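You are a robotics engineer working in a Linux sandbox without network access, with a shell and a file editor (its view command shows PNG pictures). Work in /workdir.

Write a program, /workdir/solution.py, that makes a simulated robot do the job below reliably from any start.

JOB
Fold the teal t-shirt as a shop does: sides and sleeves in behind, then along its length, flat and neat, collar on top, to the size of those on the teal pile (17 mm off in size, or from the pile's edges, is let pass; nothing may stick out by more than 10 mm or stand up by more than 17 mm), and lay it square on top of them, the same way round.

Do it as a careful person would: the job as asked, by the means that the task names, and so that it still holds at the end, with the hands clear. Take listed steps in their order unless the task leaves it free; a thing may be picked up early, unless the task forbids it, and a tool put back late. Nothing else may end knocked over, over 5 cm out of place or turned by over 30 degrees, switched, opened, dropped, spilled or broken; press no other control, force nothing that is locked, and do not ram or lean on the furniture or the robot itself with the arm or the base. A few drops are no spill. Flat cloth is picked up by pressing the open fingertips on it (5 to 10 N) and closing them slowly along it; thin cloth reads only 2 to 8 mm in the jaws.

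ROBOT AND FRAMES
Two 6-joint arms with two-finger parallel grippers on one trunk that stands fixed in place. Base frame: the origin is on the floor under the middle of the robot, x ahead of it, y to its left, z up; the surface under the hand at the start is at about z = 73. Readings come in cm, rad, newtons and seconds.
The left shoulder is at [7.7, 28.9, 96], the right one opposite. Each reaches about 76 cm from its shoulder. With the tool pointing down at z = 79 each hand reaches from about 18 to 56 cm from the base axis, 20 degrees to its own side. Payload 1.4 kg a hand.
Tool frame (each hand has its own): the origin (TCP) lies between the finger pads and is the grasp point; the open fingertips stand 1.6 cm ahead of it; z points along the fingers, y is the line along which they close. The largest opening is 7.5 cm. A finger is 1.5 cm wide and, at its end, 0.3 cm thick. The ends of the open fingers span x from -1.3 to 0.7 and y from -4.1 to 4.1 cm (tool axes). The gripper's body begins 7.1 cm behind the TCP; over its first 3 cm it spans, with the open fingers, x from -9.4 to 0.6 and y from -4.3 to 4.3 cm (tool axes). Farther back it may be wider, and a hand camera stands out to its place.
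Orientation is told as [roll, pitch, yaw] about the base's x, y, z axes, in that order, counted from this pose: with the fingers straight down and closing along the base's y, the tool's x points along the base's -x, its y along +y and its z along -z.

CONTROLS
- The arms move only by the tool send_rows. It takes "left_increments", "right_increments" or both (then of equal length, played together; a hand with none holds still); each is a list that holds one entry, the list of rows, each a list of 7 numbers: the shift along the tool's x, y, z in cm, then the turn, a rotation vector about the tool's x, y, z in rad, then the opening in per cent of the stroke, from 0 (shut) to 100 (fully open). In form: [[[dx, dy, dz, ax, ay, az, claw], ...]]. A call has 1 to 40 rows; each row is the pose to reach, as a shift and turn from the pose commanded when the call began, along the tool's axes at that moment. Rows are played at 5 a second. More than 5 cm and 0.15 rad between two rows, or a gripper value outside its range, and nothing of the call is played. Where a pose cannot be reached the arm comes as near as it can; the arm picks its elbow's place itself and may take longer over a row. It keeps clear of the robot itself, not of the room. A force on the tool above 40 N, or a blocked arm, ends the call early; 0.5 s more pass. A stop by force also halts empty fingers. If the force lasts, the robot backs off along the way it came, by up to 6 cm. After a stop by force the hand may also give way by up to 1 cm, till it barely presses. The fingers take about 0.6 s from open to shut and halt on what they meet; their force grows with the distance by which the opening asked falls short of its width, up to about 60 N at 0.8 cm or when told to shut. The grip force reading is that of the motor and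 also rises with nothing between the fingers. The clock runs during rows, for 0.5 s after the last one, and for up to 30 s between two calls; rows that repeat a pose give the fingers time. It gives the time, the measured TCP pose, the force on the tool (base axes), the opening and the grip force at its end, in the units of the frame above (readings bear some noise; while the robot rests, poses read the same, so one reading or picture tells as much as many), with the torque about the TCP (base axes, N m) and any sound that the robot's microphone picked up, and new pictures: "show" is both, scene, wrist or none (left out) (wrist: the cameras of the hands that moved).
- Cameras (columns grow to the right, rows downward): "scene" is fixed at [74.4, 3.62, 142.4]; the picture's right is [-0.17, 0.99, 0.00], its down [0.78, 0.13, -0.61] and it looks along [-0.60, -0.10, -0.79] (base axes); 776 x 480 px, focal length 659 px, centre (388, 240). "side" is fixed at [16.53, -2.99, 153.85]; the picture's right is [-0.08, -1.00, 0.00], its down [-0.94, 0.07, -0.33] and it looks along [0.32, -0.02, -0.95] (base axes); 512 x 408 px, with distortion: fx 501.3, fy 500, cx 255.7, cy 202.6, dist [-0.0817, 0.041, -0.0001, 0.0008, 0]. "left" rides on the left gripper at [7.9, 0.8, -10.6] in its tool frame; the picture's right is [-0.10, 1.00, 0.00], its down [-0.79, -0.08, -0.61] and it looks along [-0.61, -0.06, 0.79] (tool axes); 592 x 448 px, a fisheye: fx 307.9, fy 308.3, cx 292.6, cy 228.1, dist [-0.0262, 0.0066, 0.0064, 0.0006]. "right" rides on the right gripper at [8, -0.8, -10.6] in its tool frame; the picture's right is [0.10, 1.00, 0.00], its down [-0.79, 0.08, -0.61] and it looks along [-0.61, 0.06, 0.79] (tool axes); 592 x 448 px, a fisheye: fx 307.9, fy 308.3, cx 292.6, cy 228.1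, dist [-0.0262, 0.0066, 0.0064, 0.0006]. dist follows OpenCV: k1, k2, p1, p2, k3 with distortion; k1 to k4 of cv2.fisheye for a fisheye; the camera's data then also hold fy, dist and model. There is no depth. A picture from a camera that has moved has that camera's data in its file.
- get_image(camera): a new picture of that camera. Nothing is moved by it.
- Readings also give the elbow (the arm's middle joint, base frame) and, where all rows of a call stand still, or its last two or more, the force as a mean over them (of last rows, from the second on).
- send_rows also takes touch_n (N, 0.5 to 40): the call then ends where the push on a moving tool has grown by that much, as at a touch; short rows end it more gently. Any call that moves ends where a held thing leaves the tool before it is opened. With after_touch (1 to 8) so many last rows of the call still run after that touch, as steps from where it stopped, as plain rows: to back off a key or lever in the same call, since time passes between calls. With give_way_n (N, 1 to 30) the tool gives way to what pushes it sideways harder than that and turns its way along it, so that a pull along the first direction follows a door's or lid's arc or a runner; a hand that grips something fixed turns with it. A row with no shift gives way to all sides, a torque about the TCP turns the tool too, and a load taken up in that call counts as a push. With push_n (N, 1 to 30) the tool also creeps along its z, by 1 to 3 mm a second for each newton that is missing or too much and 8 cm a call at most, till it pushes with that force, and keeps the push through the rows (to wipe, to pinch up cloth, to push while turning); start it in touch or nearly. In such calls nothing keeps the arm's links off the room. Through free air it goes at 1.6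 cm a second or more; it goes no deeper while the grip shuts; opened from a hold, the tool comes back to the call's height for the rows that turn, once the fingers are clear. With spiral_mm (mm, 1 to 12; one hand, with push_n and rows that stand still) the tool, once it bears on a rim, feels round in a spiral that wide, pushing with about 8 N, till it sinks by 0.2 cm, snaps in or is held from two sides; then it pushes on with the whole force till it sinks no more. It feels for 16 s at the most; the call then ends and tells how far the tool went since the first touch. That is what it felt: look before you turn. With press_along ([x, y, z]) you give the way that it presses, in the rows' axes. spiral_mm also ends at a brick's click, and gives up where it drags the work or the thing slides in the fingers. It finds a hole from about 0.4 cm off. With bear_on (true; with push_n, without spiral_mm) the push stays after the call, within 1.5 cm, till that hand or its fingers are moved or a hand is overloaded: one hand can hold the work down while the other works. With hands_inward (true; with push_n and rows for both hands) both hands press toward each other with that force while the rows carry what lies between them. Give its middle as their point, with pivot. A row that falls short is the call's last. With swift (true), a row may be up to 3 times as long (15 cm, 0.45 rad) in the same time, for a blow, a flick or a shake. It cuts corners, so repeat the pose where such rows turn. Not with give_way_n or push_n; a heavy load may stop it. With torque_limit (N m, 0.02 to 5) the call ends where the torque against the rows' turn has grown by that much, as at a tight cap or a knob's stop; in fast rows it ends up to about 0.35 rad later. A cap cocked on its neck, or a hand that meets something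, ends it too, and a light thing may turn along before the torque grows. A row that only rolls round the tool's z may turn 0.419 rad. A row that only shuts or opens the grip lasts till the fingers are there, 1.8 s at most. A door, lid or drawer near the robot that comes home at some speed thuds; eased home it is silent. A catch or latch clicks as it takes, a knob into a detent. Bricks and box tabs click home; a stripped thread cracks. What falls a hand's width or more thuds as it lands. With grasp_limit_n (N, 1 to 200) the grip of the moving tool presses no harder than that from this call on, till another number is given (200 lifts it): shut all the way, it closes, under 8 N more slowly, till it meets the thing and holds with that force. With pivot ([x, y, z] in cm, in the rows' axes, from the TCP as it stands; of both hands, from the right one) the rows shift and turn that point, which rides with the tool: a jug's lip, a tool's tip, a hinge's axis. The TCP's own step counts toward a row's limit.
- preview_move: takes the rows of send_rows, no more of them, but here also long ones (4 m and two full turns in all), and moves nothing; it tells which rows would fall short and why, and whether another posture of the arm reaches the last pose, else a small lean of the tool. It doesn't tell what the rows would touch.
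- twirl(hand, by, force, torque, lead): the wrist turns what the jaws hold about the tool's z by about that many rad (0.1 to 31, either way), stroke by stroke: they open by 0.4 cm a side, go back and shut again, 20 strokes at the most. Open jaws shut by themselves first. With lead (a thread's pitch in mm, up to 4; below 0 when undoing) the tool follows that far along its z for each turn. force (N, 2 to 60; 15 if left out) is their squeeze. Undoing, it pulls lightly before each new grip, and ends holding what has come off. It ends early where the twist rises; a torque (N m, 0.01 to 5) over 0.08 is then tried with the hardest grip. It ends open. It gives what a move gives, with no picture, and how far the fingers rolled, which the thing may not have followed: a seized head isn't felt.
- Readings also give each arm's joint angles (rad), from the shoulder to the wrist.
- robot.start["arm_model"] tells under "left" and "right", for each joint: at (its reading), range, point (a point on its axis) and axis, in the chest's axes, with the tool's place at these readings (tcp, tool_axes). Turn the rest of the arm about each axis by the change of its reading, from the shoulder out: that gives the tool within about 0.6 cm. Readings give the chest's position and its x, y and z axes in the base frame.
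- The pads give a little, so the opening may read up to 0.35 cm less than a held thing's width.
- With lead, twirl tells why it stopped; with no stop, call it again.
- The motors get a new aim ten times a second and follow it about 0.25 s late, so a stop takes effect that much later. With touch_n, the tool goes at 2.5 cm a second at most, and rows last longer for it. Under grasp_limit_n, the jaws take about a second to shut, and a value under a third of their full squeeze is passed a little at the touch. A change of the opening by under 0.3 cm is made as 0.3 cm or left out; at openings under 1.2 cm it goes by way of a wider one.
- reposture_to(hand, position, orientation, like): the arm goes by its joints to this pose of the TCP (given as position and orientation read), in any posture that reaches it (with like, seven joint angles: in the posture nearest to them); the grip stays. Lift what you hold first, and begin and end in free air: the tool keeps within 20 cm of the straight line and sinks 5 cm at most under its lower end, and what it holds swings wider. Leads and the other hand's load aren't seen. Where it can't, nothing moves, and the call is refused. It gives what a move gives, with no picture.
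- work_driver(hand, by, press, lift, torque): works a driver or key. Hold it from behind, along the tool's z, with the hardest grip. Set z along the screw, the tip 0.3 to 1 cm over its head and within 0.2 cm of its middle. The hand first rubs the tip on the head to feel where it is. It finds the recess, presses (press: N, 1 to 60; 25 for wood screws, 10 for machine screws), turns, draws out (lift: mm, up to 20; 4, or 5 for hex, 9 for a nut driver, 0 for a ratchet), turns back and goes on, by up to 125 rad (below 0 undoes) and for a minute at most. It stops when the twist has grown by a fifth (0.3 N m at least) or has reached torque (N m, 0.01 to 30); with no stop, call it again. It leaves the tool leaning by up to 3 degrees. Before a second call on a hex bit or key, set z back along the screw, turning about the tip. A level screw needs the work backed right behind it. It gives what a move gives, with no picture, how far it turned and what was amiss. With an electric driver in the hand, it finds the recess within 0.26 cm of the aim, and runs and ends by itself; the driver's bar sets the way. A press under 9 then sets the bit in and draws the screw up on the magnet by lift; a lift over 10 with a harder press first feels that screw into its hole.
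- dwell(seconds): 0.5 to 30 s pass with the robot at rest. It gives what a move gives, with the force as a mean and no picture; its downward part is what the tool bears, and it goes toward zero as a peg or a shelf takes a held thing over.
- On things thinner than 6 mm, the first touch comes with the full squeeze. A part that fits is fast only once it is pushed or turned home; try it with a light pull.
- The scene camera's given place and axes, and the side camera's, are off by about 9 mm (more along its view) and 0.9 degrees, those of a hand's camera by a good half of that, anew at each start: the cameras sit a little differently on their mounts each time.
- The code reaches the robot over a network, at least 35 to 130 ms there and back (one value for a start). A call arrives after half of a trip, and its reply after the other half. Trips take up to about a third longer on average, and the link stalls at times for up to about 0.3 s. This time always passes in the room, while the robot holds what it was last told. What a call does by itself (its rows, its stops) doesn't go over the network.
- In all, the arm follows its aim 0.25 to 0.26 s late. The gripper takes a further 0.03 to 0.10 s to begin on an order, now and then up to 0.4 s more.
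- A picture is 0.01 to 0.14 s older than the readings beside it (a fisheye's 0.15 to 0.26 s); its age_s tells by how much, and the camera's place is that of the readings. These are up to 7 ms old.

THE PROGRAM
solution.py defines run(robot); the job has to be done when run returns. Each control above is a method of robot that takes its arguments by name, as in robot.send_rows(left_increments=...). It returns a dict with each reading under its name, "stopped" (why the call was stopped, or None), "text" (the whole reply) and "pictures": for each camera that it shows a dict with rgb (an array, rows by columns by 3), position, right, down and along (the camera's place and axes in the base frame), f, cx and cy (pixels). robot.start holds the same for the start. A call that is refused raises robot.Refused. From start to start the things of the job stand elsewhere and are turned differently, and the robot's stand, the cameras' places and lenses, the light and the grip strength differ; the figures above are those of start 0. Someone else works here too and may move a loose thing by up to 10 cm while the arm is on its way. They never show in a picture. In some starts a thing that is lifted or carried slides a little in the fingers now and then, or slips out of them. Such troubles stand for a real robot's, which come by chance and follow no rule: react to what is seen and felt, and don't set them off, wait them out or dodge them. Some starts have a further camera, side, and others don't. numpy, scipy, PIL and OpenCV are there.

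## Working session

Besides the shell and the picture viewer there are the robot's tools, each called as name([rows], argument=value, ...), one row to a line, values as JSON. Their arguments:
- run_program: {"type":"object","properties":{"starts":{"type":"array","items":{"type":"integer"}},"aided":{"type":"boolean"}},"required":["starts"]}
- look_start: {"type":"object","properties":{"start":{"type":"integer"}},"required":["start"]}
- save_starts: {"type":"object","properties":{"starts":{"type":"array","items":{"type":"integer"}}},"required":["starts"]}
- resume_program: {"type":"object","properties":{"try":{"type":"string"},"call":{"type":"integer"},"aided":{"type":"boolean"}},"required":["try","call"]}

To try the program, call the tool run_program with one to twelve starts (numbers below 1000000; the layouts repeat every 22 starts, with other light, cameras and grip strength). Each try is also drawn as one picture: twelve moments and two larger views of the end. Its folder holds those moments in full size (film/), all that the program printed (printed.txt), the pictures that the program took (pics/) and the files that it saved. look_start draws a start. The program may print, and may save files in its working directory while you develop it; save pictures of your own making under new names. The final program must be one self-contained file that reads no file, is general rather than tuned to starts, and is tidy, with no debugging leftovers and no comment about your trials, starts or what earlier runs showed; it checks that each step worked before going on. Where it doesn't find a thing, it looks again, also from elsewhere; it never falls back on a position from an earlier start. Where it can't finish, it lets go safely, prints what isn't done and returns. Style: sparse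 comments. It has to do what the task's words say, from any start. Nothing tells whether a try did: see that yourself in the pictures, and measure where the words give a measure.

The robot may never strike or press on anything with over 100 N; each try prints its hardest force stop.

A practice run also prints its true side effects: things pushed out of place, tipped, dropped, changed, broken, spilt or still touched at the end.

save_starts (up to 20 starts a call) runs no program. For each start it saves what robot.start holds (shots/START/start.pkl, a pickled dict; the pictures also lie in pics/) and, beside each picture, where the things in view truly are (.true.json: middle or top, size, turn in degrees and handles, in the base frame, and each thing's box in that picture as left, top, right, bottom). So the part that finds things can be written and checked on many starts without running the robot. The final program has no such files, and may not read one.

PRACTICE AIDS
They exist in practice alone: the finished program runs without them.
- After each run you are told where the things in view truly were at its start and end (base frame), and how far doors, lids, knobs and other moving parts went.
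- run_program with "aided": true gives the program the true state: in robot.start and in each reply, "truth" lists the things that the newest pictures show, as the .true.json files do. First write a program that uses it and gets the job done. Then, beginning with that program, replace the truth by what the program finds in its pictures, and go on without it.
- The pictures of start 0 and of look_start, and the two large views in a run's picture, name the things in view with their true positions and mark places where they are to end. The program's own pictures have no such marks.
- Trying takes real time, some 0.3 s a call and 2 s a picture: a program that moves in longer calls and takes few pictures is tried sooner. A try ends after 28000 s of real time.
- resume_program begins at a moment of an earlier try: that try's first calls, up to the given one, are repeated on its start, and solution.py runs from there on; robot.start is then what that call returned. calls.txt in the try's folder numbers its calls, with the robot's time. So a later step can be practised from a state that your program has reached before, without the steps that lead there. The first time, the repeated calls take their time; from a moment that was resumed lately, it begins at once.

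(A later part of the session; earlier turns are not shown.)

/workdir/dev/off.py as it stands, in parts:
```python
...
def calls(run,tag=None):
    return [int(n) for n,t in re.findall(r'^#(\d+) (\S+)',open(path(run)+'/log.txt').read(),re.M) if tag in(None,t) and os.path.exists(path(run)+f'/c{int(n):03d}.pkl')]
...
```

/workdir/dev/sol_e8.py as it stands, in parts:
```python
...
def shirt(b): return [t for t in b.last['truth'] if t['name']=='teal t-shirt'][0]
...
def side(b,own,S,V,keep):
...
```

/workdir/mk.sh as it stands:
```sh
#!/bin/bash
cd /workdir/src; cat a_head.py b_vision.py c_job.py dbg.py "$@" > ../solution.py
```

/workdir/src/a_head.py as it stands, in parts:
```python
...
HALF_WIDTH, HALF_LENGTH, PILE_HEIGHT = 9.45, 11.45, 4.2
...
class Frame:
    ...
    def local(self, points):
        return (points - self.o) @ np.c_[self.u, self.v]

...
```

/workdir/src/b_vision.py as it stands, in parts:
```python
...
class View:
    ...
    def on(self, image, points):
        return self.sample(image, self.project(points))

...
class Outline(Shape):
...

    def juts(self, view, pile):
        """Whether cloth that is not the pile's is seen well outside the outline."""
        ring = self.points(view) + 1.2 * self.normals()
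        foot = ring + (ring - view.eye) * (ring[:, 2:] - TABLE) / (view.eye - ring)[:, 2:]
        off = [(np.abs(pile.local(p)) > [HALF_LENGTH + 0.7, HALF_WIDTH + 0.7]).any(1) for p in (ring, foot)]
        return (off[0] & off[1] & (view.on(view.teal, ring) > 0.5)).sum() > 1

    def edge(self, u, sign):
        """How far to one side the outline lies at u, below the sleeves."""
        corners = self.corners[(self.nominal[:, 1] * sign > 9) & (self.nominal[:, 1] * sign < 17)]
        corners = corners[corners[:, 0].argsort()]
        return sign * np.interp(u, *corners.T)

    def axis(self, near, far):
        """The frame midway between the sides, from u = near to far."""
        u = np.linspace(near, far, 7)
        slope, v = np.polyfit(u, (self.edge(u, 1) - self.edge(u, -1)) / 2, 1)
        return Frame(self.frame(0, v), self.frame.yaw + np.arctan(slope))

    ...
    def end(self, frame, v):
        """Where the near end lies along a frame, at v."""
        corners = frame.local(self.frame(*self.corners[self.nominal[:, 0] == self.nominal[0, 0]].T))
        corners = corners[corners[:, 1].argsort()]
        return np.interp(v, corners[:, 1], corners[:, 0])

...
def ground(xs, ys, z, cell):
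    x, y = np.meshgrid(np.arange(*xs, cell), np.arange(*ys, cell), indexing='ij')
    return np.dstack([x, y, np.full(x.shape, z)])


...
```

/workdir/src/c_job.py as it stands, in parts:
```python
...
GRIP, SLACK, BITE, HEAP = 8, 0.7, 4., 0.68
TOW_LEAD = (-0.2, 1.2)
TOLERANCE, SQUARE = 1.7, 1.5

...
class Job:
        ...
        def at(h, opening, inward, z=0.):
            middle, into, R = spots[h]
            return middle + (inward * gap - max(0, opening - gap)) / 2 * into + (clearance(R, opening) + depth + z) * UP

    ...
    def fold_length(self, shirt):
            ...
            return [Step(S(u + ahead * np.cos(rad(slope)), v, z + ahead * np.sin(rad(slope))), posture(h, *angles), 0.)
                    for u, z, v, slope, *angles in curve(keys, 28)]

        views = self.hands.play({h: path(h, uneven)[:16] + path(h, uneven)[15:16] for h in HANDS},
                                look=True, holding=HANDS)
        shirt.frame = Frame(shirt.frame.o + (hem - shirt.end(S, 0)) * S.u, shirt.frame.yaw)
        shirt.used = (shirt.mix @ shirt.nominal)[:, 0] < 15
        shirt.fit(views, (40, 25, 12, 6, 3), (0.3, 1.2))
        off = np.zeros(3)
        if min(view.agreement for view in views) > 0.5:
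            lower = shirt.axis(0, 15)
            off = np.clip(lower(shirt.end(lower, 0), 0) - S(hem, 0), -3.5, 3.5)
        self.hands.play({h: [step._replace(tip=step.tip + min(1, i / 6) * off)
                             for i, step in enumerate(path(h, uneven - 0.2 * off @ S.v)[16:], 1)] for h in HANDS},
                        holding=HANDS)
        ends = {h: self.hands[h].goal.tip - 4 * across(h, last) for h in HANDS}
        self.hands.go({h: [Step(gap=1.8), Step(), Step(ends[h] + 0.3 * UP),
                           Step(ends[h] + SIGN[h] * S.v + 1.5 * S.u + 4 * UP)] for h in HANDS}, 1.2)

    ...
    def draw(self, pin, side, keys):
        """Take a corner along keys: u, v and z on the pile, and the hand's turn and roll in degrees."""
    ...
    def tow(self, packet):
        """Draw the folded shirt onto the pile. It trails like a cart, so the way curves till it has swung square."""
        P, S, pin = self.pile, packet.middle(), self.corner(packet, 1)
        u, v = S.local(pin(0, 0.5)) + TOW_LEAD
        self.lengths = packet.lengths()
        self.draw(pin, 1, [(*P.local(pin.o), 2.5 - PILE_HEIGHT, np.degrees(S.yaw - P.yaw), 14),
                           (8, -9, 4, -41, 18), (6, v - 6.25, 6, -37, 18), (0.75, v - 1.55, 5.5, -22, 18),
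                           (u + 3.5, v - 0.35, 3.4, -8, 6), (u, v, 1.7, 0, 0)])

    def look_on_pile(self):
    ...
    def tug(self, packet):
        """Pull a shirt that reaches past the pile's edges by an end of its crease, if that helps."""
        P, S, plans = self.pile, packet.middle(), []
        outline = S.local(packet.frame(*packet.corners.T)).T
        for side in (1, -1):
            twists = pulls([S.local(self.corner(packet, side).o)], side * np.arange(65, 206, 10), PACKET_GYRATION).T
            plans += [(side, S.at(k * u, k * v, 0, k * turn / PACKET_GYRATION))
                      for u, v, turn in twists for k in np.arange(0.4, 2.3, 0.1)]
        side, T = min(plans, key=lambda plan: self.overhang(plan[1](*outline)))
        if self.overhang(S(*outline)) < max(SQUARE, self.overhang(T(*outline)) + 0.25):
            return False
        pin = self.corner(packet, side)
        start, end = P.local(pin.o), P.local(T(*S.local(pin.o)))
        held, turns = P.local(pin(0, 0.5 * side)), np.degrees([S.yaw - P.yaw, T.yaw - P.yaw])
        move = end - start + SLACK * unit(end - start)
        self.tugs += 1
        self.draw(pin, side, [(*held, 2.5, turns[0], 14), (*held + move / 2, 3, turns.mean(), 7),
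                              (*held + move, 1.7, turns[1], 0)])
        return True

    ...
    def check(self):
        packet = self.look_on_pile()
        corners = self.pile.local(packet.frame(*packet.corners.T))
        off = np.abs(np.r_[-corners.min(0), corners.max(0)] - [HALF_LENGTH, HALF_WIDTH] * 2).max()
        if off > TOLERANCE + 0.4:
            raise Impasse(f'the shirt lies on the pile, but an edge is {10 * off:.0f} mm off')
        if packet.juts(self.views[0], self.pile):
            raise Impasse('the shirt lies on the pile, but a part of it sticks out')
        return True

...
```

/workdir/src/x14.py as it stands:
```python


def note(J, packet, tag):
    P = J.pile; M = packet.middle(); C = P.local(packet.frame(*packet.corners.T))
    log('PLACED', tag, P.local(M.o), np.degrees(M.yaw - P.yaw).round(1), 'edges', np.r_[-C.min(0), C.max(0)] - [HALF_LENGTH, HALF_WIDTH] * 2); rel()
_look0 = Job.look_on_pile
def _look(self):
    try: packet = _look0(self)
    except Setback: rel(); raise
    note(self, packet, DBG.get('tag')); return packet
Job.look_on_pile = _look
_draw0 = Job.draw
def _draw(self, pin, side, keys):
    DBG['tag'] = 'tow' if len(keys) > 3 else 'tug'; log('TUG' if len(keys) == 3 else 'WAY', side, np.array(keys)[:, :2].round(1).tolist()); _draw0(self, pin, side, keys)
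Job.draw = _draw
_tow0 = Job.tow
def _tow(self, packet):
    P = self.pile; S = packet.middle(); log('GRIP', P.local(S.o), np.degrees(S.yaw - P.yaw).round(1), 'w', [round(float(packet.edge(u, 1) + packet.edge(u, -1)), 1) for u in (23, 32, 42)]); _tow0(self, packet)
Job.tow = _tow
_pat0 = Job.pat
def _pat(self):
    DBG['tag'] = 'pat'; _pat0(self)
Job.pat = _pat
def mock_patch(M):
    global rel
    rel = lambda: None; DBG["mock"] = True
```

```bash
cd /workdir; for f in a_head b_vision c_job; do cp src/$f.py dev/${f}_041.py; done; python3 - <<'E'
p='src/c_job.py'; s=open(p).read()
def rep(a,b,n=1):
    global s
    assert s.count(a)==n,(a,s.count(a)); s=s.replace(a,b)
rep("TOW_LEAD = (-0.2, 1.2)","TOW_LEAD, SKEW = (-0.65, 1.1), 1.2")
rep("TOLERANCE, SQUARE = 1.7, 1.5","TOLERANCE = 1.7")
rep("max(SQUARE, self","max(TOLERANCE, self")
rep("side * np.arange(65, 206, 10)","side * np.arange(85, 206, 10)")
rep('''        off = np.zeros(3)
        if min(view.agreement for view in views) > 0.5:
            lower = shirt.axis(0, 15)
            off = np.clip(lower(shirt.end(lower, 0), 0) - S(hem, 0), -3.5, 3.5)
''','''        # The tow will draw the upper half aside on the lower one, so it is laid a little to the other side.
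        off = SKEW * S.v
        if min(view.agreement for view in views) > 0.5:
            lower = shirt.axis(0, 15)
            off += np.clip(lower(shirt.end(lower, 0), 0) - S(hem, 0), -3.5, 3.5)
''')
rep('''        self.draw(pin, 1, [(*P.local(pin.o), 2.5 - PILE_HEIGHT, np.degrees(S.yaw - P.yaw), 14),
                           (8, -9, 4, -41, 18), (6, v - 6.25, 6, -37, 18), (0.75, v - 1.55, 5.5, -22, 18),
                           (u + 3.5, v - 0.35, 3.4, -8, 6), (u, v, 1.7, 0, 0)])
''','''        twist = 10 - P.local(S.o)[0]
        self.draw(pin, 1, [(*P.local(pin.o), 2.5 - PILE_HEIGHT, np.degrees(S.yaw - P.yaw), 14),
                           (8.5, -10, 7, -38, 18), (7, v - 6.5, 9.5, twist - 32, 18),
                           (1.5, v - 1.4, 8.3, twist - 16, 18), (u + 3.6, v - 0.3, 4, twist - 4, 6), (u, v, 1.7, 0, 0)])
''')
rep('''        if packet.juts(self.views[0], self.pile):
''','''        around = ground((-18, 18), (-16, 16), 0., 0.3)[..., :2]
        around = around[(np.abs(around) > np.add([HALF_LENGTH, HALF_WIDTH], TOLERANCE + 0.2)).any(-1)]
        if self.views[0].on(self.views[0].teal, self.pile(*around.T, 1.5)).sum() > 3:
''')
open(p,'w').write(s)
p='src/b_vision.py'; s=open(p).read()
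i=s.index('    def juts('); j=s.index('    def edge(')
s=s[:i]+s[j:]
open(p,'w').write(s)
E
./mk.sh x14.py; python3 dev/mock2.py q 0 11 10 4 3 9 2>&1 | grep -v -e '^#' -e TUG -e PLACED | tail -20; cat > dev/t66.py <<'E'
exec(open('/workdir/dev/off.py').read())
for run in sum((runs(r) for r in sys.argv[1].split(',')),[]):
    J=at(run,calls(run,'hover')[-1]); v=J.views[0]; out=[]
    for m in (1.3,1.6,1.9,2.2):
        around = ground((-18, 18), (-16, 16), 0., 0.3)[..., :2]
        around = around[(np.abs(around) > np.add([HALF_LENGTH, HALF_WIDTH], m)).any(-1)]
        out.append(round(v.on(v.teal, J.pile(*around.T, 1.5)).sum()))
    print(run,out,end='; ')
E
python3 dev/t66.py 039,041; cat dev/mock2.py | head -60
```

```text
Not done: the job broke off ('V' object has no attribute 'on')
== 10 #96 go_home t=229.6
GRIP [ 10.45 -27.51] -30.7 w [18.9, 18.9, 18.9]
WAY 1 [[6.4, -17.4], [8.5, -10.0], [7.0, 1.6], [1.5, 6.7], [-6.0, 7.8], [-9.6, 8.1]]
SETBACK AttributeError("'V' object has no attribute 'on'")
Not done: the job broke off ('V' object has no attribute 'on')
== 4 #100 go_home t=240.6
GRIP [ 10.45 -27.51] -30.7 w [18.9, 18.9, 18.9]
WAY 1 [[6.4, -17.4], [8.5, -10.0], [7.0, 1.6], [1.5, 6.7], [-6.0, 7.8], [-9.6, 8.1]]
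SETBACK AttributeError("'V' object has no attribute 'on'")
Not done: the job broke off ('V' object has no attribute 'on')
== 3 #95 go_home t=224.4
GRIP [ 10.45 -27.51] -30.7 w [18.9, 18.9, 18.9]
WAY 1 [[6.4, -17.4], [8.5, -10.0], [7.0, 1.6], [1.5, 6.7], [-6.0, 7.8], [-9.6, 8.1]]
SETBACK AttributeError("'V' object has no attribute 'on'")
Not done: the job broke off ('V' object has no attribute 'on')
== 9 #96 go_home t=226.2
GRIP [ 10.45 -27.51] -30.7 w [18.9, 18.9, 18.9]
WAY 1 [[6.4, -17.4], [8.5, -10.0], [7.0, 1.6], [1.5, 6.7], [-6.0, 7.8], [-9.6, 8.1]]
SETBACK AttributeError("'V' object has no attribute 'on'")
039_72 [0, 0, 0, 0]; 039_77 [0, 0, 0, 0]; 039_124 [0, 0, 0, 0]; 039_128 [1, 0, 0, 0]; 039_129 [0, 0, 0, 0]; 039_272 [0, 0, 0, 0]; 039_283 [0, 0, 0, 0]; 039_286 [0, 0, 0, 0]; 039_290 [0, 0, 0, 0]; 039_292 [0, 0, 0, 0]; 039_295 [30, 0, 0, 0]; 039_296 [58, 17, 0, 0]; 041_72 [0, 0, 0, 0]; 041_128 [0, 0, 0, 0]; 041_129 [0, 0, 0, 0]; 041_283 [0, 0, 0, 0]; 041_290 [0, 0, 0, 0]; 041_292 [10, 0, 0, 0]; 041_296 [0, 0, 0, 0]; 041_313 [0, 0, 0, 0]; 041_319 [0, 0, 0, 0]; 041_323 [58, 11, 0, 0]; 041_327 [10, 0, 0, 0]; 041_329 [0, 0, 0, 0]; import sys,os,pickle,importlib,numpy as np
sys.path[:0]=['/workdir','/workdir/dev']
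from cam import load,truth
import solution as S
import col
from g1 import C,BOX
class Mock:
    class Refused(Exception): pass
    def __init__(s,n):
        s.start=load(n%22); t,p=truth(n%22); s.start['truth']=[t]+p; s.A={h:S.Arm(h,s.start) for h in S.HANDS}; s.r=dict(s.start); s.r.pop('truth'); s.r['text']=''
        oc=np.array(t['own_corners']); d=np.array(t['neck'])-oc[:2].mean(0); s.F=S.Frame((*oc[:2].mean(0)[:2],73),np.arctan2(d[1],d[0])); s.stage='flat'; s.P=S.Frame((*p[0]['centre'][:2],77.2),S.rad(p[0]['yaw']+90))
    def send_rows(s,swift=False,show=None,**k):
        L={h:[] for h in S.HANDS}; r=dict(s.r); r['stopped']=None; worst=0; el=9
        for h,A in s.A.items():
            if h+'_increments' not in k: continue
            rows=np.array(k[h+'_increments'][0]); assert len(rows)<=40 and rows[:,6].min()>=0 and rows[:,6].max()<=100
            full=np.vstack([np.zeros(7),rows]); m=3 if swift else 1
            assert np.linalg.norm(np.diff(full[:,:3],axis=0),axis=1).max()<=5*m
            assert max(np.linalg.norm(S.vec(S.mat(x[3:6]).T@S.mat(y[3:6]))) for x,y in zip(full,full[1:]))<=0.15*m
            p0,R0=A.chain(A.aim)[:2]; p0=p0-R0@S.TIP
            for x in rows:
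                R=R0@S.mat(x[3:6]); A.aim=A.solve(p0+R0@x[:3]+R@S.TIP,R,A.aim)[0]; L[h].append(col.links(h,A.aim)); el=min(el,A.aim[2])
                d=A.aim-S.SAG-A.q; A.q=A.q+np.sign(d)*np.maximum(abs(d)-S.FRICTION,0)
            p,R=A.chain(A.q)[:2]
            if p[2]<73.1: A.q=A.solve(np.r_[p[:2],73.1],R,A.q)[0]
            q=np.zeros(7); q[S.JOINTS]=A.q; r[h+'_joint angles']=list(q); r[h+'_width']=max(0.3,rows[-1,6]*0.075); n=len(rows)
        L={h:np.array(L[h] or [col.links(h,A.aim)]) for h,A in s.A.items()}; G=col.gap(L['left'],L['right'],C); S.log(f"gap {G.min():.1f} at {G.argmin()}/{len(G)} stand {min(col.stand(l,C,BOX).min() for l in L.values()):.1f}"+(' swift' if swift else '')+f' elbow {np.degrees(el):.0f}')
        r['t']=r['t']+n*0.2+0.6; s.r=r; return r
if __name__=='__main__':
  for n in map(int,sys.argv[2:]):
    d=f'/tmp/mock/x_start{n}'; os.makedirs(d,exist_ok=True); os.chdir(d); importlib.reload(S)
    if os.path.exists('log.txt'): os.remove('log.txt')
    M=Mock(n)
    class V:
        def __init__(s,p,arm): s.arm=arm; s.agreement=1; s.moved=np.zeros(6)
    S.View=V; S.Outline.juts=lambda *a:False; S.Shape.fit=lambda s,*a:s; S.misfit=lambda *a:0; S.Arm.adopt=lambda *a:None; S.pickle=type('p',(),dict(dump=lambda *a:None))
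    S.find_shirt=lambda *a:S.Outline(M.stage,M.F); S.find_print=lambda v,near,r,t:near.at(0.5,[-1.5,1.5][n%2],0,0.02) if r==14 else M.P; S.lifted_whole=lambda *a:True
    slid=S.Frame.slid
    def wrap(name,after):
        f=getattr(S.Job,name)
        def g(s,*a,**k): r=f(s,*a,**k); after(); return r
        g.__code__=g.__code__.replace(co_name='go'); setattr(S.Job,name,g)
    def sl(s,t): M.T=slid(s,t); return M.T
    S.Frame.slid=sl
    wrap('drag',lambda:setattr(M,'F',M.T)); wrap('fold_side',lambda:setattr(M,'stage',{'flat':'half','half':'strip'}[M.stage]))
    wrap('fold_length',lambda:(setattr(M,'stage','packet'),setattr(M,'F',S.Frame((73.6,M.F.o[1],73),M.F.yaw+np.pi))))
    wrap('draw_near',lambda:setattr(M,'F',S.Frame((19.3,M.F.o[1],73),M.F.yaw)))
    wrap('slide',lambda:M.stage=='packet' and setattr(M,'F',S.DBG['job'].beside().at(0.5,0,0,-0.1).at(-S.CENTRE,0)))
    rows0=S.Arm.rows
    def rows(s,path):
        q=s.q; w=0
        for st in path: q,e=s.solve(st.tip,st.R,q); w=max(w,e)
        if w>0.3: S.log(f'lean {np.degrees(w/3):.0f}')
        return rows0(s,path)
    S.Arm.rows=rows
    if hasattr(S,'mock_patch'): S.mock_patch(M)
    S.run(M); T=open('log.txt').read().split('\n'); g=''; out=[]; le=''
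    for l in T:
        if l.startswith('gap'): g=l
        elif l.startswith('lean'): le+=' '+l
```

```bash
cd /workdir; cat mk.sh; wc src/*.py; ls runs | tail -5; cat src/a_head.py
```

```text
#!/bin/bash
cd /workdir/src; cat a_head.py b_vision.py c_job.py dbg.py "$@" > ../solution.py
   343   2043  15290 src/a_head.py
   318   2056  15984 src/b_vision.py
   517   3604  28059 src/c_job.py
    80    545   4803 src/dbg.py
     4      7    124 src/x0.py
    10     63    433 src/x1.py
    55    566   3762 src/x10.py
    30    170   1306 src/x11.py
    26    160   1203 src/x12.py
    29    174   1346 src/x13.py
    26    141   1108 src/x14.py
    21     94    804 src/x15.py
    15    133    992 src/x16.py
    11    122    981 src/x17.py
     9     58    450 src/x2.py
    25    329   2068 src/x3.py
    27    187   1388 src/x4.py
   125   1483   9127 src/x5.py
    35    347   2329 src/x6.py
    33    368   2473 src/x7.py
    23    189   1509 src/x8.py
    54    535   3453 src/x9.py
   118   1610   9196 src/xb.py
  1934  14984 108188 total
044_start319
045_start319
046_start319
047_start319
048_start319
"""Fold the teal t-shirt as a shop does and lay it on the teal pile. Lengths in cm, forces in N."""
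import re
from collections import namedtuple
from contextlib import suppress

import cv2
import numpy as np
from scipy.interpolate import PchipInterpolator
from scipy.ndimage import binary_dilation, map_coordinates
from scipy.optimize import least_squares, nnls

rad = np.radians
HANDS = ('left', 'right')
SIGN = {'left': 1, 'right': -1}
OTHER = {'left': 'right', 'right': 'left'}
UP = np.array([0., 0., 1.])
TABLE = 73.0

DOWN = np.diag([-1., 1., -1.])
TIP = np.array([0.35, 0., 1.6])
CAMERA_END = np.array([8.9, 0., -13.8])
STAND_CORNER, STAND_MARGIN = np.array([16.2, 45., 85.9]), 2.5
STROKE = 7.5
HELD = 0.12
JOINTS = [0, 1, 3, 4, 5, 6]
FRICTION = rad([0.4, 1.5, 1.0, 1.15, 0.6, 0.9])
SAG = rad([0., -0.25, 0., 0., 0., 0.])
STIFFNESS = np.array([8000., 8000., 8000., 1000., 1000., 1000.])

# The shirt's own axes: u from the middle of the hem to the collar, v to the left.
NECK, MIDDLE, GYRATION = 43.4, 21.5, 15.5
HALF_WIDTH, HALF_LENGTH, PILE_HEIGHT = 9.45, 11.45, 4.2
CREASE, CENTRE, PACKET_HEIGHT, PACKET_GYRATION = 22.1, 33.55, 3., 8.
# Half outlines; each corner is u, v, how far each of these may be off, and the radius of the edge.
COLLAR = [(43.65, 6.9, .2, .2, .25), (45., 5.3, .2, .2, .25), (43.75, 2.8, .2, .2, .25), (NECK, 0., .2, .2, .25)]
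OPEN = [(0., 0., .25, .1, .25), (0., 8.3, .25, .1, .25), (0., 16.65, .25, .5, .25), (8.8, 16.65, .1, .4, .25),
        (17.6, 16.65, .1, .3, .25), (26.4, 16.62, .2, .2, .25), (24.55, 20.3, .4, .4, .25),
        (34.15, 26.1, .4, .4, .25), (37.6, 20.3, .3, .2, .25), (40., 15.9, .2, .2, .25),
        (41.1, 13.4, .2, .2, .25)] + COLLAR
TUCKED = [(0., 0., .4, .1, .3), (0., HALF_WIDTH, .7, 1., .7), (10.5, HALF_WIDTH, .1, 1., .9),
          (21., HALF_WIDTH, .1, 1., .9), (32., HALF_WIDTH, .1, 1., .9), (42.5, HALF_WIDTH, .6, 1., .6)] + COLLAR
DOUBLED = [(CREASE, 0., 1.5, .1, 1.8), (CREASE, HALF_WIDTH, 1.5, 1., 1.5), (32., HALF_WIDTH, .1, 1., 1.3),
           (42.5, HALF_WIDTH, .6, 1., 1.2)] + COLLAR
STAGES = {'flat': (OPEN, OPEN), 'half': (TUCKED, OPEN), 'strip': (TUCKED, TUCKED), 'packet': (DOUBLED, DOUBLED)}
NEAR_END = [1, 0, -1]
# The print on a folded shirt, from the middle of that shirt.
DOTS = np.array([(u, v) for u in (-0.9, -4.3, -7.8) for v in (5.3, 1.85, -1.6, -5.15)])
DOT_DEPTHS = np.tile([0.35, 0.8, 0.85, 0.55], 3)
DOT_RADIUS = 1.4


class Setback(Exception):
    """A step did not work; the hands have to come clear and look again."""


class Impasse(Exception):
    """The job cannot be finished."""


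def mat(v):
    return cv2.Rodrigues(np.asarray(v, float))[0]


def vec(R):
    return cv2.Rodrigues(np.ascontiguousarray(R))[0].ravel()


def unit(v):
    return np.asarray(v, float) / np.linalg.norm(v)


def level(v):
    return unit(np.asarray(v) * [1, 1, 0])


def blend(A, B, k):
    return A @ mat(vec(A.T @ B) * np.clip(k, 0, 1))


def tool(yaw=0., lean=(0., 0.)):
    """Fingers down, turned by yaw, with the wrist tipped toward the level vector lean (rad)."""
    return mat([-lean[1], lean[0], 0]) @ mat(yaw * UP) @ DOWN


def clearance(R, gap):
    """How far the lowest corner of the fingertips lies under the point between them."""
    return -min((R @ [x, y, 0])[2] for x in (-0.5, 1.0) for y in (-gap / 2 - 0.1, gap / 2 + 0.1))


def curve(way, count):
    """Even steps along a smooth curve; the first two columns of way measure its length."""
    way = np.array(way, float)
    s = np.r_[0, np.cumsum(np.linalg.norm(np.diff(way[:, :2], axis=0), axis=1))]
    return PchipInterpolator(s, way)(np.linspace(0, s[-1], count + 1)[1:])


def pulls(spots, ways, gyration):
    """How sliding cloth shifts and turns (times its gyration) when spots off its middle are pulled in these ways."""
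    return np.array([[np.cos(a), np.sin(a), (u * np.sin(a) - v * np.cos(a)) / gyration]
                     for u, v in spots for a in rad(ways)]).T


class Frame:
    """Level axes u and v; calling it gives a point in the base frame."""

    def __init__(self, origin, yaw):
        self.o, self.yaw = np.array(origin, float), yaw
        self.u = np.array([np.cos(yaw), np.sin(yaw), 0.])
        self.v = np.cross(UP, self.u)

    def __call__(self, u, v, z=0.):
        return self.o + np.multiply.outer(u, self.u) + np.multiply.outer(v, self.v) + np.multiply.outer(z, UP)

    def local(self, points):
        return (points - self.o) @ np.c_[self.u, self.v]

    def at(self, u, v, z=0., turn=0.):
        return Frame(self(u, v, z), self.yaw + turn)

    def tool(self, ahead=0., left=0., turn=0.):
        return tool(self.yaw + rad(turn), rad(ahead) * self.u + rad(left) * self.v)

    def rolled(self, ahead, left):
        return mat(-rad(left) * self.u) @ self.tool(ahead)

    def slid(self, twist):
        yaw = self.yaw + twist[2] / GYRATION
        middle = self(MIDDLE, 0) + mat((self.yaw + yaw) / 2 * UP) @ [twist[0], twist[1], 0]
        return Frame(Frame(middle, yaw)(-MIDDLE, 0), yaw)

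    def twist_to(self, other):
        shift = (other(MIDDLE, 0) - self(MIDDLE, 0)) @ mat((self.yaw + other.yaw) / 2 * UP)
        return np.r_[shift[:2], GYRATION * (other.yaw - self.yaw)]


Step = namedtuple('Step', 'tip R gap push', defaults=(None, None, None, 0.))


class Arm:
    """An arm's kinematics and camera, with what is known of the errors of its readings."""

    def __init__(self, hand, start):
        model, chest = start['arm_model'][hand], np.array(start['chest position'])
        self.at = np.array(model['at'])[JOINTS]
        self.low, self.high = np.array(model['range'])[JOINTS].T
        self.points = np.array(model['point'])[JOINTS] + chest
        self.axes = np.array([unit(a) for a in np.array(model['axis'])[JOINTS]])
        self.R0 = mat(vec(np.array(model['tool_axes']).T @ DOWN)) @ DOWN
        self.tip0 = np.array(model['tcp']) + chest + self.R0 @ TIP
        self.q, self.aim, self.gap = self.at.copy(), self.at.copy(), start[hand + '_width']
        self.shift, self.twist = np.zeros(3), np.zeros(6)
        self.lag, self.load = np.zeros(6), np.zeros(6)
        self.goal = Step(*self.pose(), self.gap)
        picture = start['pictures'][hand]
        self.lens = self.R0.T @ (picture['position'] - self.tip0)
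        self.lens_axes = self.R0.T @ np.c_[picture['right'], picture['down'], picture['along']]
        self.align_camera(picture)

    def chain(self, q):
        R, t, points, axes = np.eye(3), np.zeros(3), [], []
        for point, axis, angle in zip(self.points, self.axes, q - self.at):
            points.append(R @ point + t)
            axes.append(R @ axis)
            turn = mat(axis * angle)
            t, R = t + R @ (point - turn @ point), R @ turn
        return R @ self.tip0 + t, R @ self.R0, np.array(points), np.array(axes)

    def pose(self):
        return self.chain(self.q)[0] + self.shift, self.chain(self.q + self.twist)[1]

    def solve(self, tip, R, q):
        """The joint angles nearest to a pose, and what is left of the error."""
        low, high = self.low + 0.04, self.high - 0.04
        low[2] = 0.4
        for _ in range(60):
            now, _, points, axes = self.chain(q)
            J = np.vstack([np.cross(axes, now - points).T, 3 * axes.T])
            error = np.r_[tip - now - self.shift, 3 * vec(R @ self.chain(q + self.twist)[1].T)]
            step = J.T @ np.linalg.solve(J @ J.T + 0.3 * np.eye(6), error)
            stuck = ((q <= low) & (step < 0)) | ((q >= high) & (step > 0))
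            if stuck.any():
                J = J * ~stuck
                step = J.T @ np.linalg.solve(J @ J.T + 0.3 * np.eye(6), error)
            if np.abs(step).max() < 1e-4:
                break
            q = np.clip(q + step * min(1, 0.3 / np.abs(step).max()), low, high)
        return q, np.linalg.norm(error)

    def joints(self, step, q):
        """The joint angles for a step, moved ahead as far as the camera needs to clear the robot's stand."""
        q = self.solve(step.tip, step.R, q)[0]
        tip, R = self.chain(q)[:2]
        x, y, z = np.abs(tip + R @ CAMERA_END) - STAND_CORNER
        ahead = np.sqrt(STAND_MARGIN ** 2 - max(z, 0) ** 2) - x if y < 0 and z < STAND_MARGIN else 0
        return self.solve(step.tip + [ahead, 0, 0], step.R, q)[0] if ahead > 0 else q

    def outward(self, tip):
        return level(tip - self.points[0])

    def reaches(self, tip, R, spare):
        return self.solve(tip + spare * self.outward(tip), R, self.at)[1] < 0.01

    def least(self, tip, posture, least=0, most=45, spare=1.5):
        """The first angle from least to most for whose posture the arm reaches tip."""
        return next((t for t in range(least, most, 3) if self.reaches(tip, posture(t), spare)), most)

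    def leaning(self, tip, posture, *limits, **spare):
        return posture(self.least(tip, posture, *limits, **spare))

    def align_camera(self, picture):
        """Correct the camera's place on the hand by where it sees the open fingertips."""
        tips = np.array([[0.35, y, 0] for y in (-self.gap / 2 - 0.17, self.gap / 2 + 0.17)])

        def expected(d):
            return pixels(picture, (tips - self.lens - d[:3]) @ mat(d[3:]) @ self.lens_axes)

        seen = [fingertip(picture['rgb'], near, side) for near, side in zip(expected(np.zeros(6)), (1, -1))]
        if all(s is not None for s in seen):
            d = least_squares(lambda d: np.r_[(expected(d) - seen).ravel() / 0.7, d[:3] / 0.3, d[3:] / 0.005],
                              np.zeros(6)).x
            self.lens, self.lens_axes = self.lens + d[:3], mat(d[3:]) @ self.lens_axes

    def adopt(self, view):
        """Take over the hand's pose as a fit has found it; the height stays as the joints read it."""
        tip = self.chain(view.q)[0]
        ray = view.R @ view.lens
        k = (tip[2] - view.tip[2]) * ray[2] / (ray[2] ** 2 + 25)
        twist = np.zeros(6)
        for _ in range(4):
            _, R, _, axes = self.chain(view.q + twist)
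            twist[3:] += np.linalg.solve(axes[3:].T, vec(view.R @ R.T))
        self.errors = (view.tip + k * ray - tip) * [1, 1, 0], twist, view.lens * (1 - k)

    @property
    def errors(self):
        return self.shift, self.twist, self.lens

    @errors.setter
    def errors(self, errors):
        self.shift, self.twist, self.lens = errors
        self.goal = Step(*self.pose(), self.goal.gap)

    def line(self, way, stride=3., turn=0.11):
        """Even steps from the present goal through the steps of way, whose empty fields stay as they are."""
        last, path = self.goal, []
        for step in way:
            step = Step(*(old if new is None else new for old, new in zip(last, step)))
            move, spin = step.tip - last.tip, vec(last.R.T @ step.R)
            count = int(max(1, np.ceil(max(np.linalg.norm(move) / stride, np.linalg.norm(spin) / turn,
                                           abs(step.gap - last.gap) / 1.875, (step.push - last.push) / 1.8))))
            path += [Step(last.tip + k * move, last.R @ mat(k * spin), last.gap + k * (step.gap - last.gap),
                          last.push + k * (step.push - last.push)) for k in np.arange(1, count + 1) / count]
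            last = step
        return path

    def rows(self, path):
        """Rows for send_rows that lead the soft joints by their friction, their sag and the push asked for."""
        tip0, R0 = self.chain(self.aim)[:2]
        if self.goal.push > 0:
            q = self.joints(self.goal, self.q)
        else:
            q = self.q
            self.lag = np.clip(self.aim - q - SAG - self.load, -1.3 * FRICTION, 1.3 * FRICTION)
        rows = []
        for step in path:
            before, q = q, self.joints(step, q)
            way = np.sign(q - before)
            lag = way * np.maximum(FRICTION, self.lag * way)
            self.lag = self.lag + (lag - self.lag) * (1 - np.exp(-np.abs(q - before) / rad(0.25)))
            tip, _, points, axes = self.chain(q)
            self.load = -step.push * np.cross(axes, tip - points)[:, 2] / STIFFNESS
            self.aim = np.clip(q + SAG + self.lag + self.load, self.low + 0.01, self.high - 0.01)
            tip, R = self.chain(self.aim)[:2]
            opening = np.clip(100 * step.gap / STROKE, 0, 100)
            rows.append(np.r_[R0.T @ (tip - R @ TIP - tip0 + R0 @ TIP), vec(R0.T @ R), opening])
        self.goal = path[-1]
        return np.array(rows)

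    def back(self, distance):
        return Step(self.goal.tip - distance * self.goal.R[:, 2])

    def halt(self):
        self.aim, self.load = self.q.copy(), np.zeros(6)
        self.goal = Step(*self.pose(), self.goal.gap)

    def settle(self):
        """In free air, tell from the joints where their aim lies."""
        self.aim = self.q + SAG + self.lag


def is_swift(rows):
    rows = np.vstack([np.zeros(7), rows])
    return any(np.linalg.norm(b[:3] - a[:3]) > 4.95 or np.linalg.norm(vec(mat(a[3:6]).T @ mat(b[3:6]))) > 0.148
               for a, b in zip(rows, rows[1:]))


class Hands:
    def __init__(self, robot):
        self.robot = robot
        self.arms = {h: Arm(h, robot.start) for h in HANDS}

    def __getitem__(self, hand):
        return self.arms[hand]

    def send(self, paths, options):
        rows = {h: self[h].rows(path) for h, path in paths.items()}
        if any(is_swift(r) for r in rows.values()):
            options = dict(options, swift=True)
        try:
            reply = self.robot.send_rows(**{h + '_increments': [r.tolist()] for h, r in rows.items()}, **options)
        except self.robot.Refused as refusal:
            reply = {**self.robot.dwell(seconds=0.5), 'stopped': str(refusal)}
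        for h, arm in self.arms.items():
            arm.q, arm.gap = np.array(reply[h + '_joint angles'])[JOINTS], reply[h + '_width']
        return reply

    def play(self, paths, look=False, holding=(), burst=20, **options):
        """Play the hands' paths together, burst rows a call at most; with look, return their views at the end."""
        count = max(map(len, paths.values()))
        paths = {h: path + path[-1:] * (count - len(path)) for h, path in paths.items()}
        done, burst = 0, int(np.ceil(count / np.ceil(count / burst)))
        while done < count:
            if look and count - done <= burst:
                options['show'] = 'wrist'
            reply = self.send({h: path[done:done + burst] for h, path in paths.items()}, options)
            stop = reply['stopped'] or ('out of reach' in reply['text'] and 'a pose was out of reach')
            if stop:
                for h in paths:
                    self[h].halt()
                if 'left the tool' not in stop:
                    raise Setback(stop)
            if any(self[h].gap < HELD for h in holding):
                raise Setback('the cloth is not in the fingers')
            row = re.search(r'row (\d+)', stop) if stop else None
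            done += burst if not stop else max(1, int(row.group(1)) - 1) if row else 1
        if look:
            return [View(reply['pictures'][h], self[h]) for h in paths]

    def go(self, ways, stride=3., turn=0.11, rest=0, **options):
        paths = {h: self[h].line(way, stride, turn) for h, way in ways.items()}
        return self.play({h: path + path[-1:] * rest for h, path in paths.items()}, **options)
```

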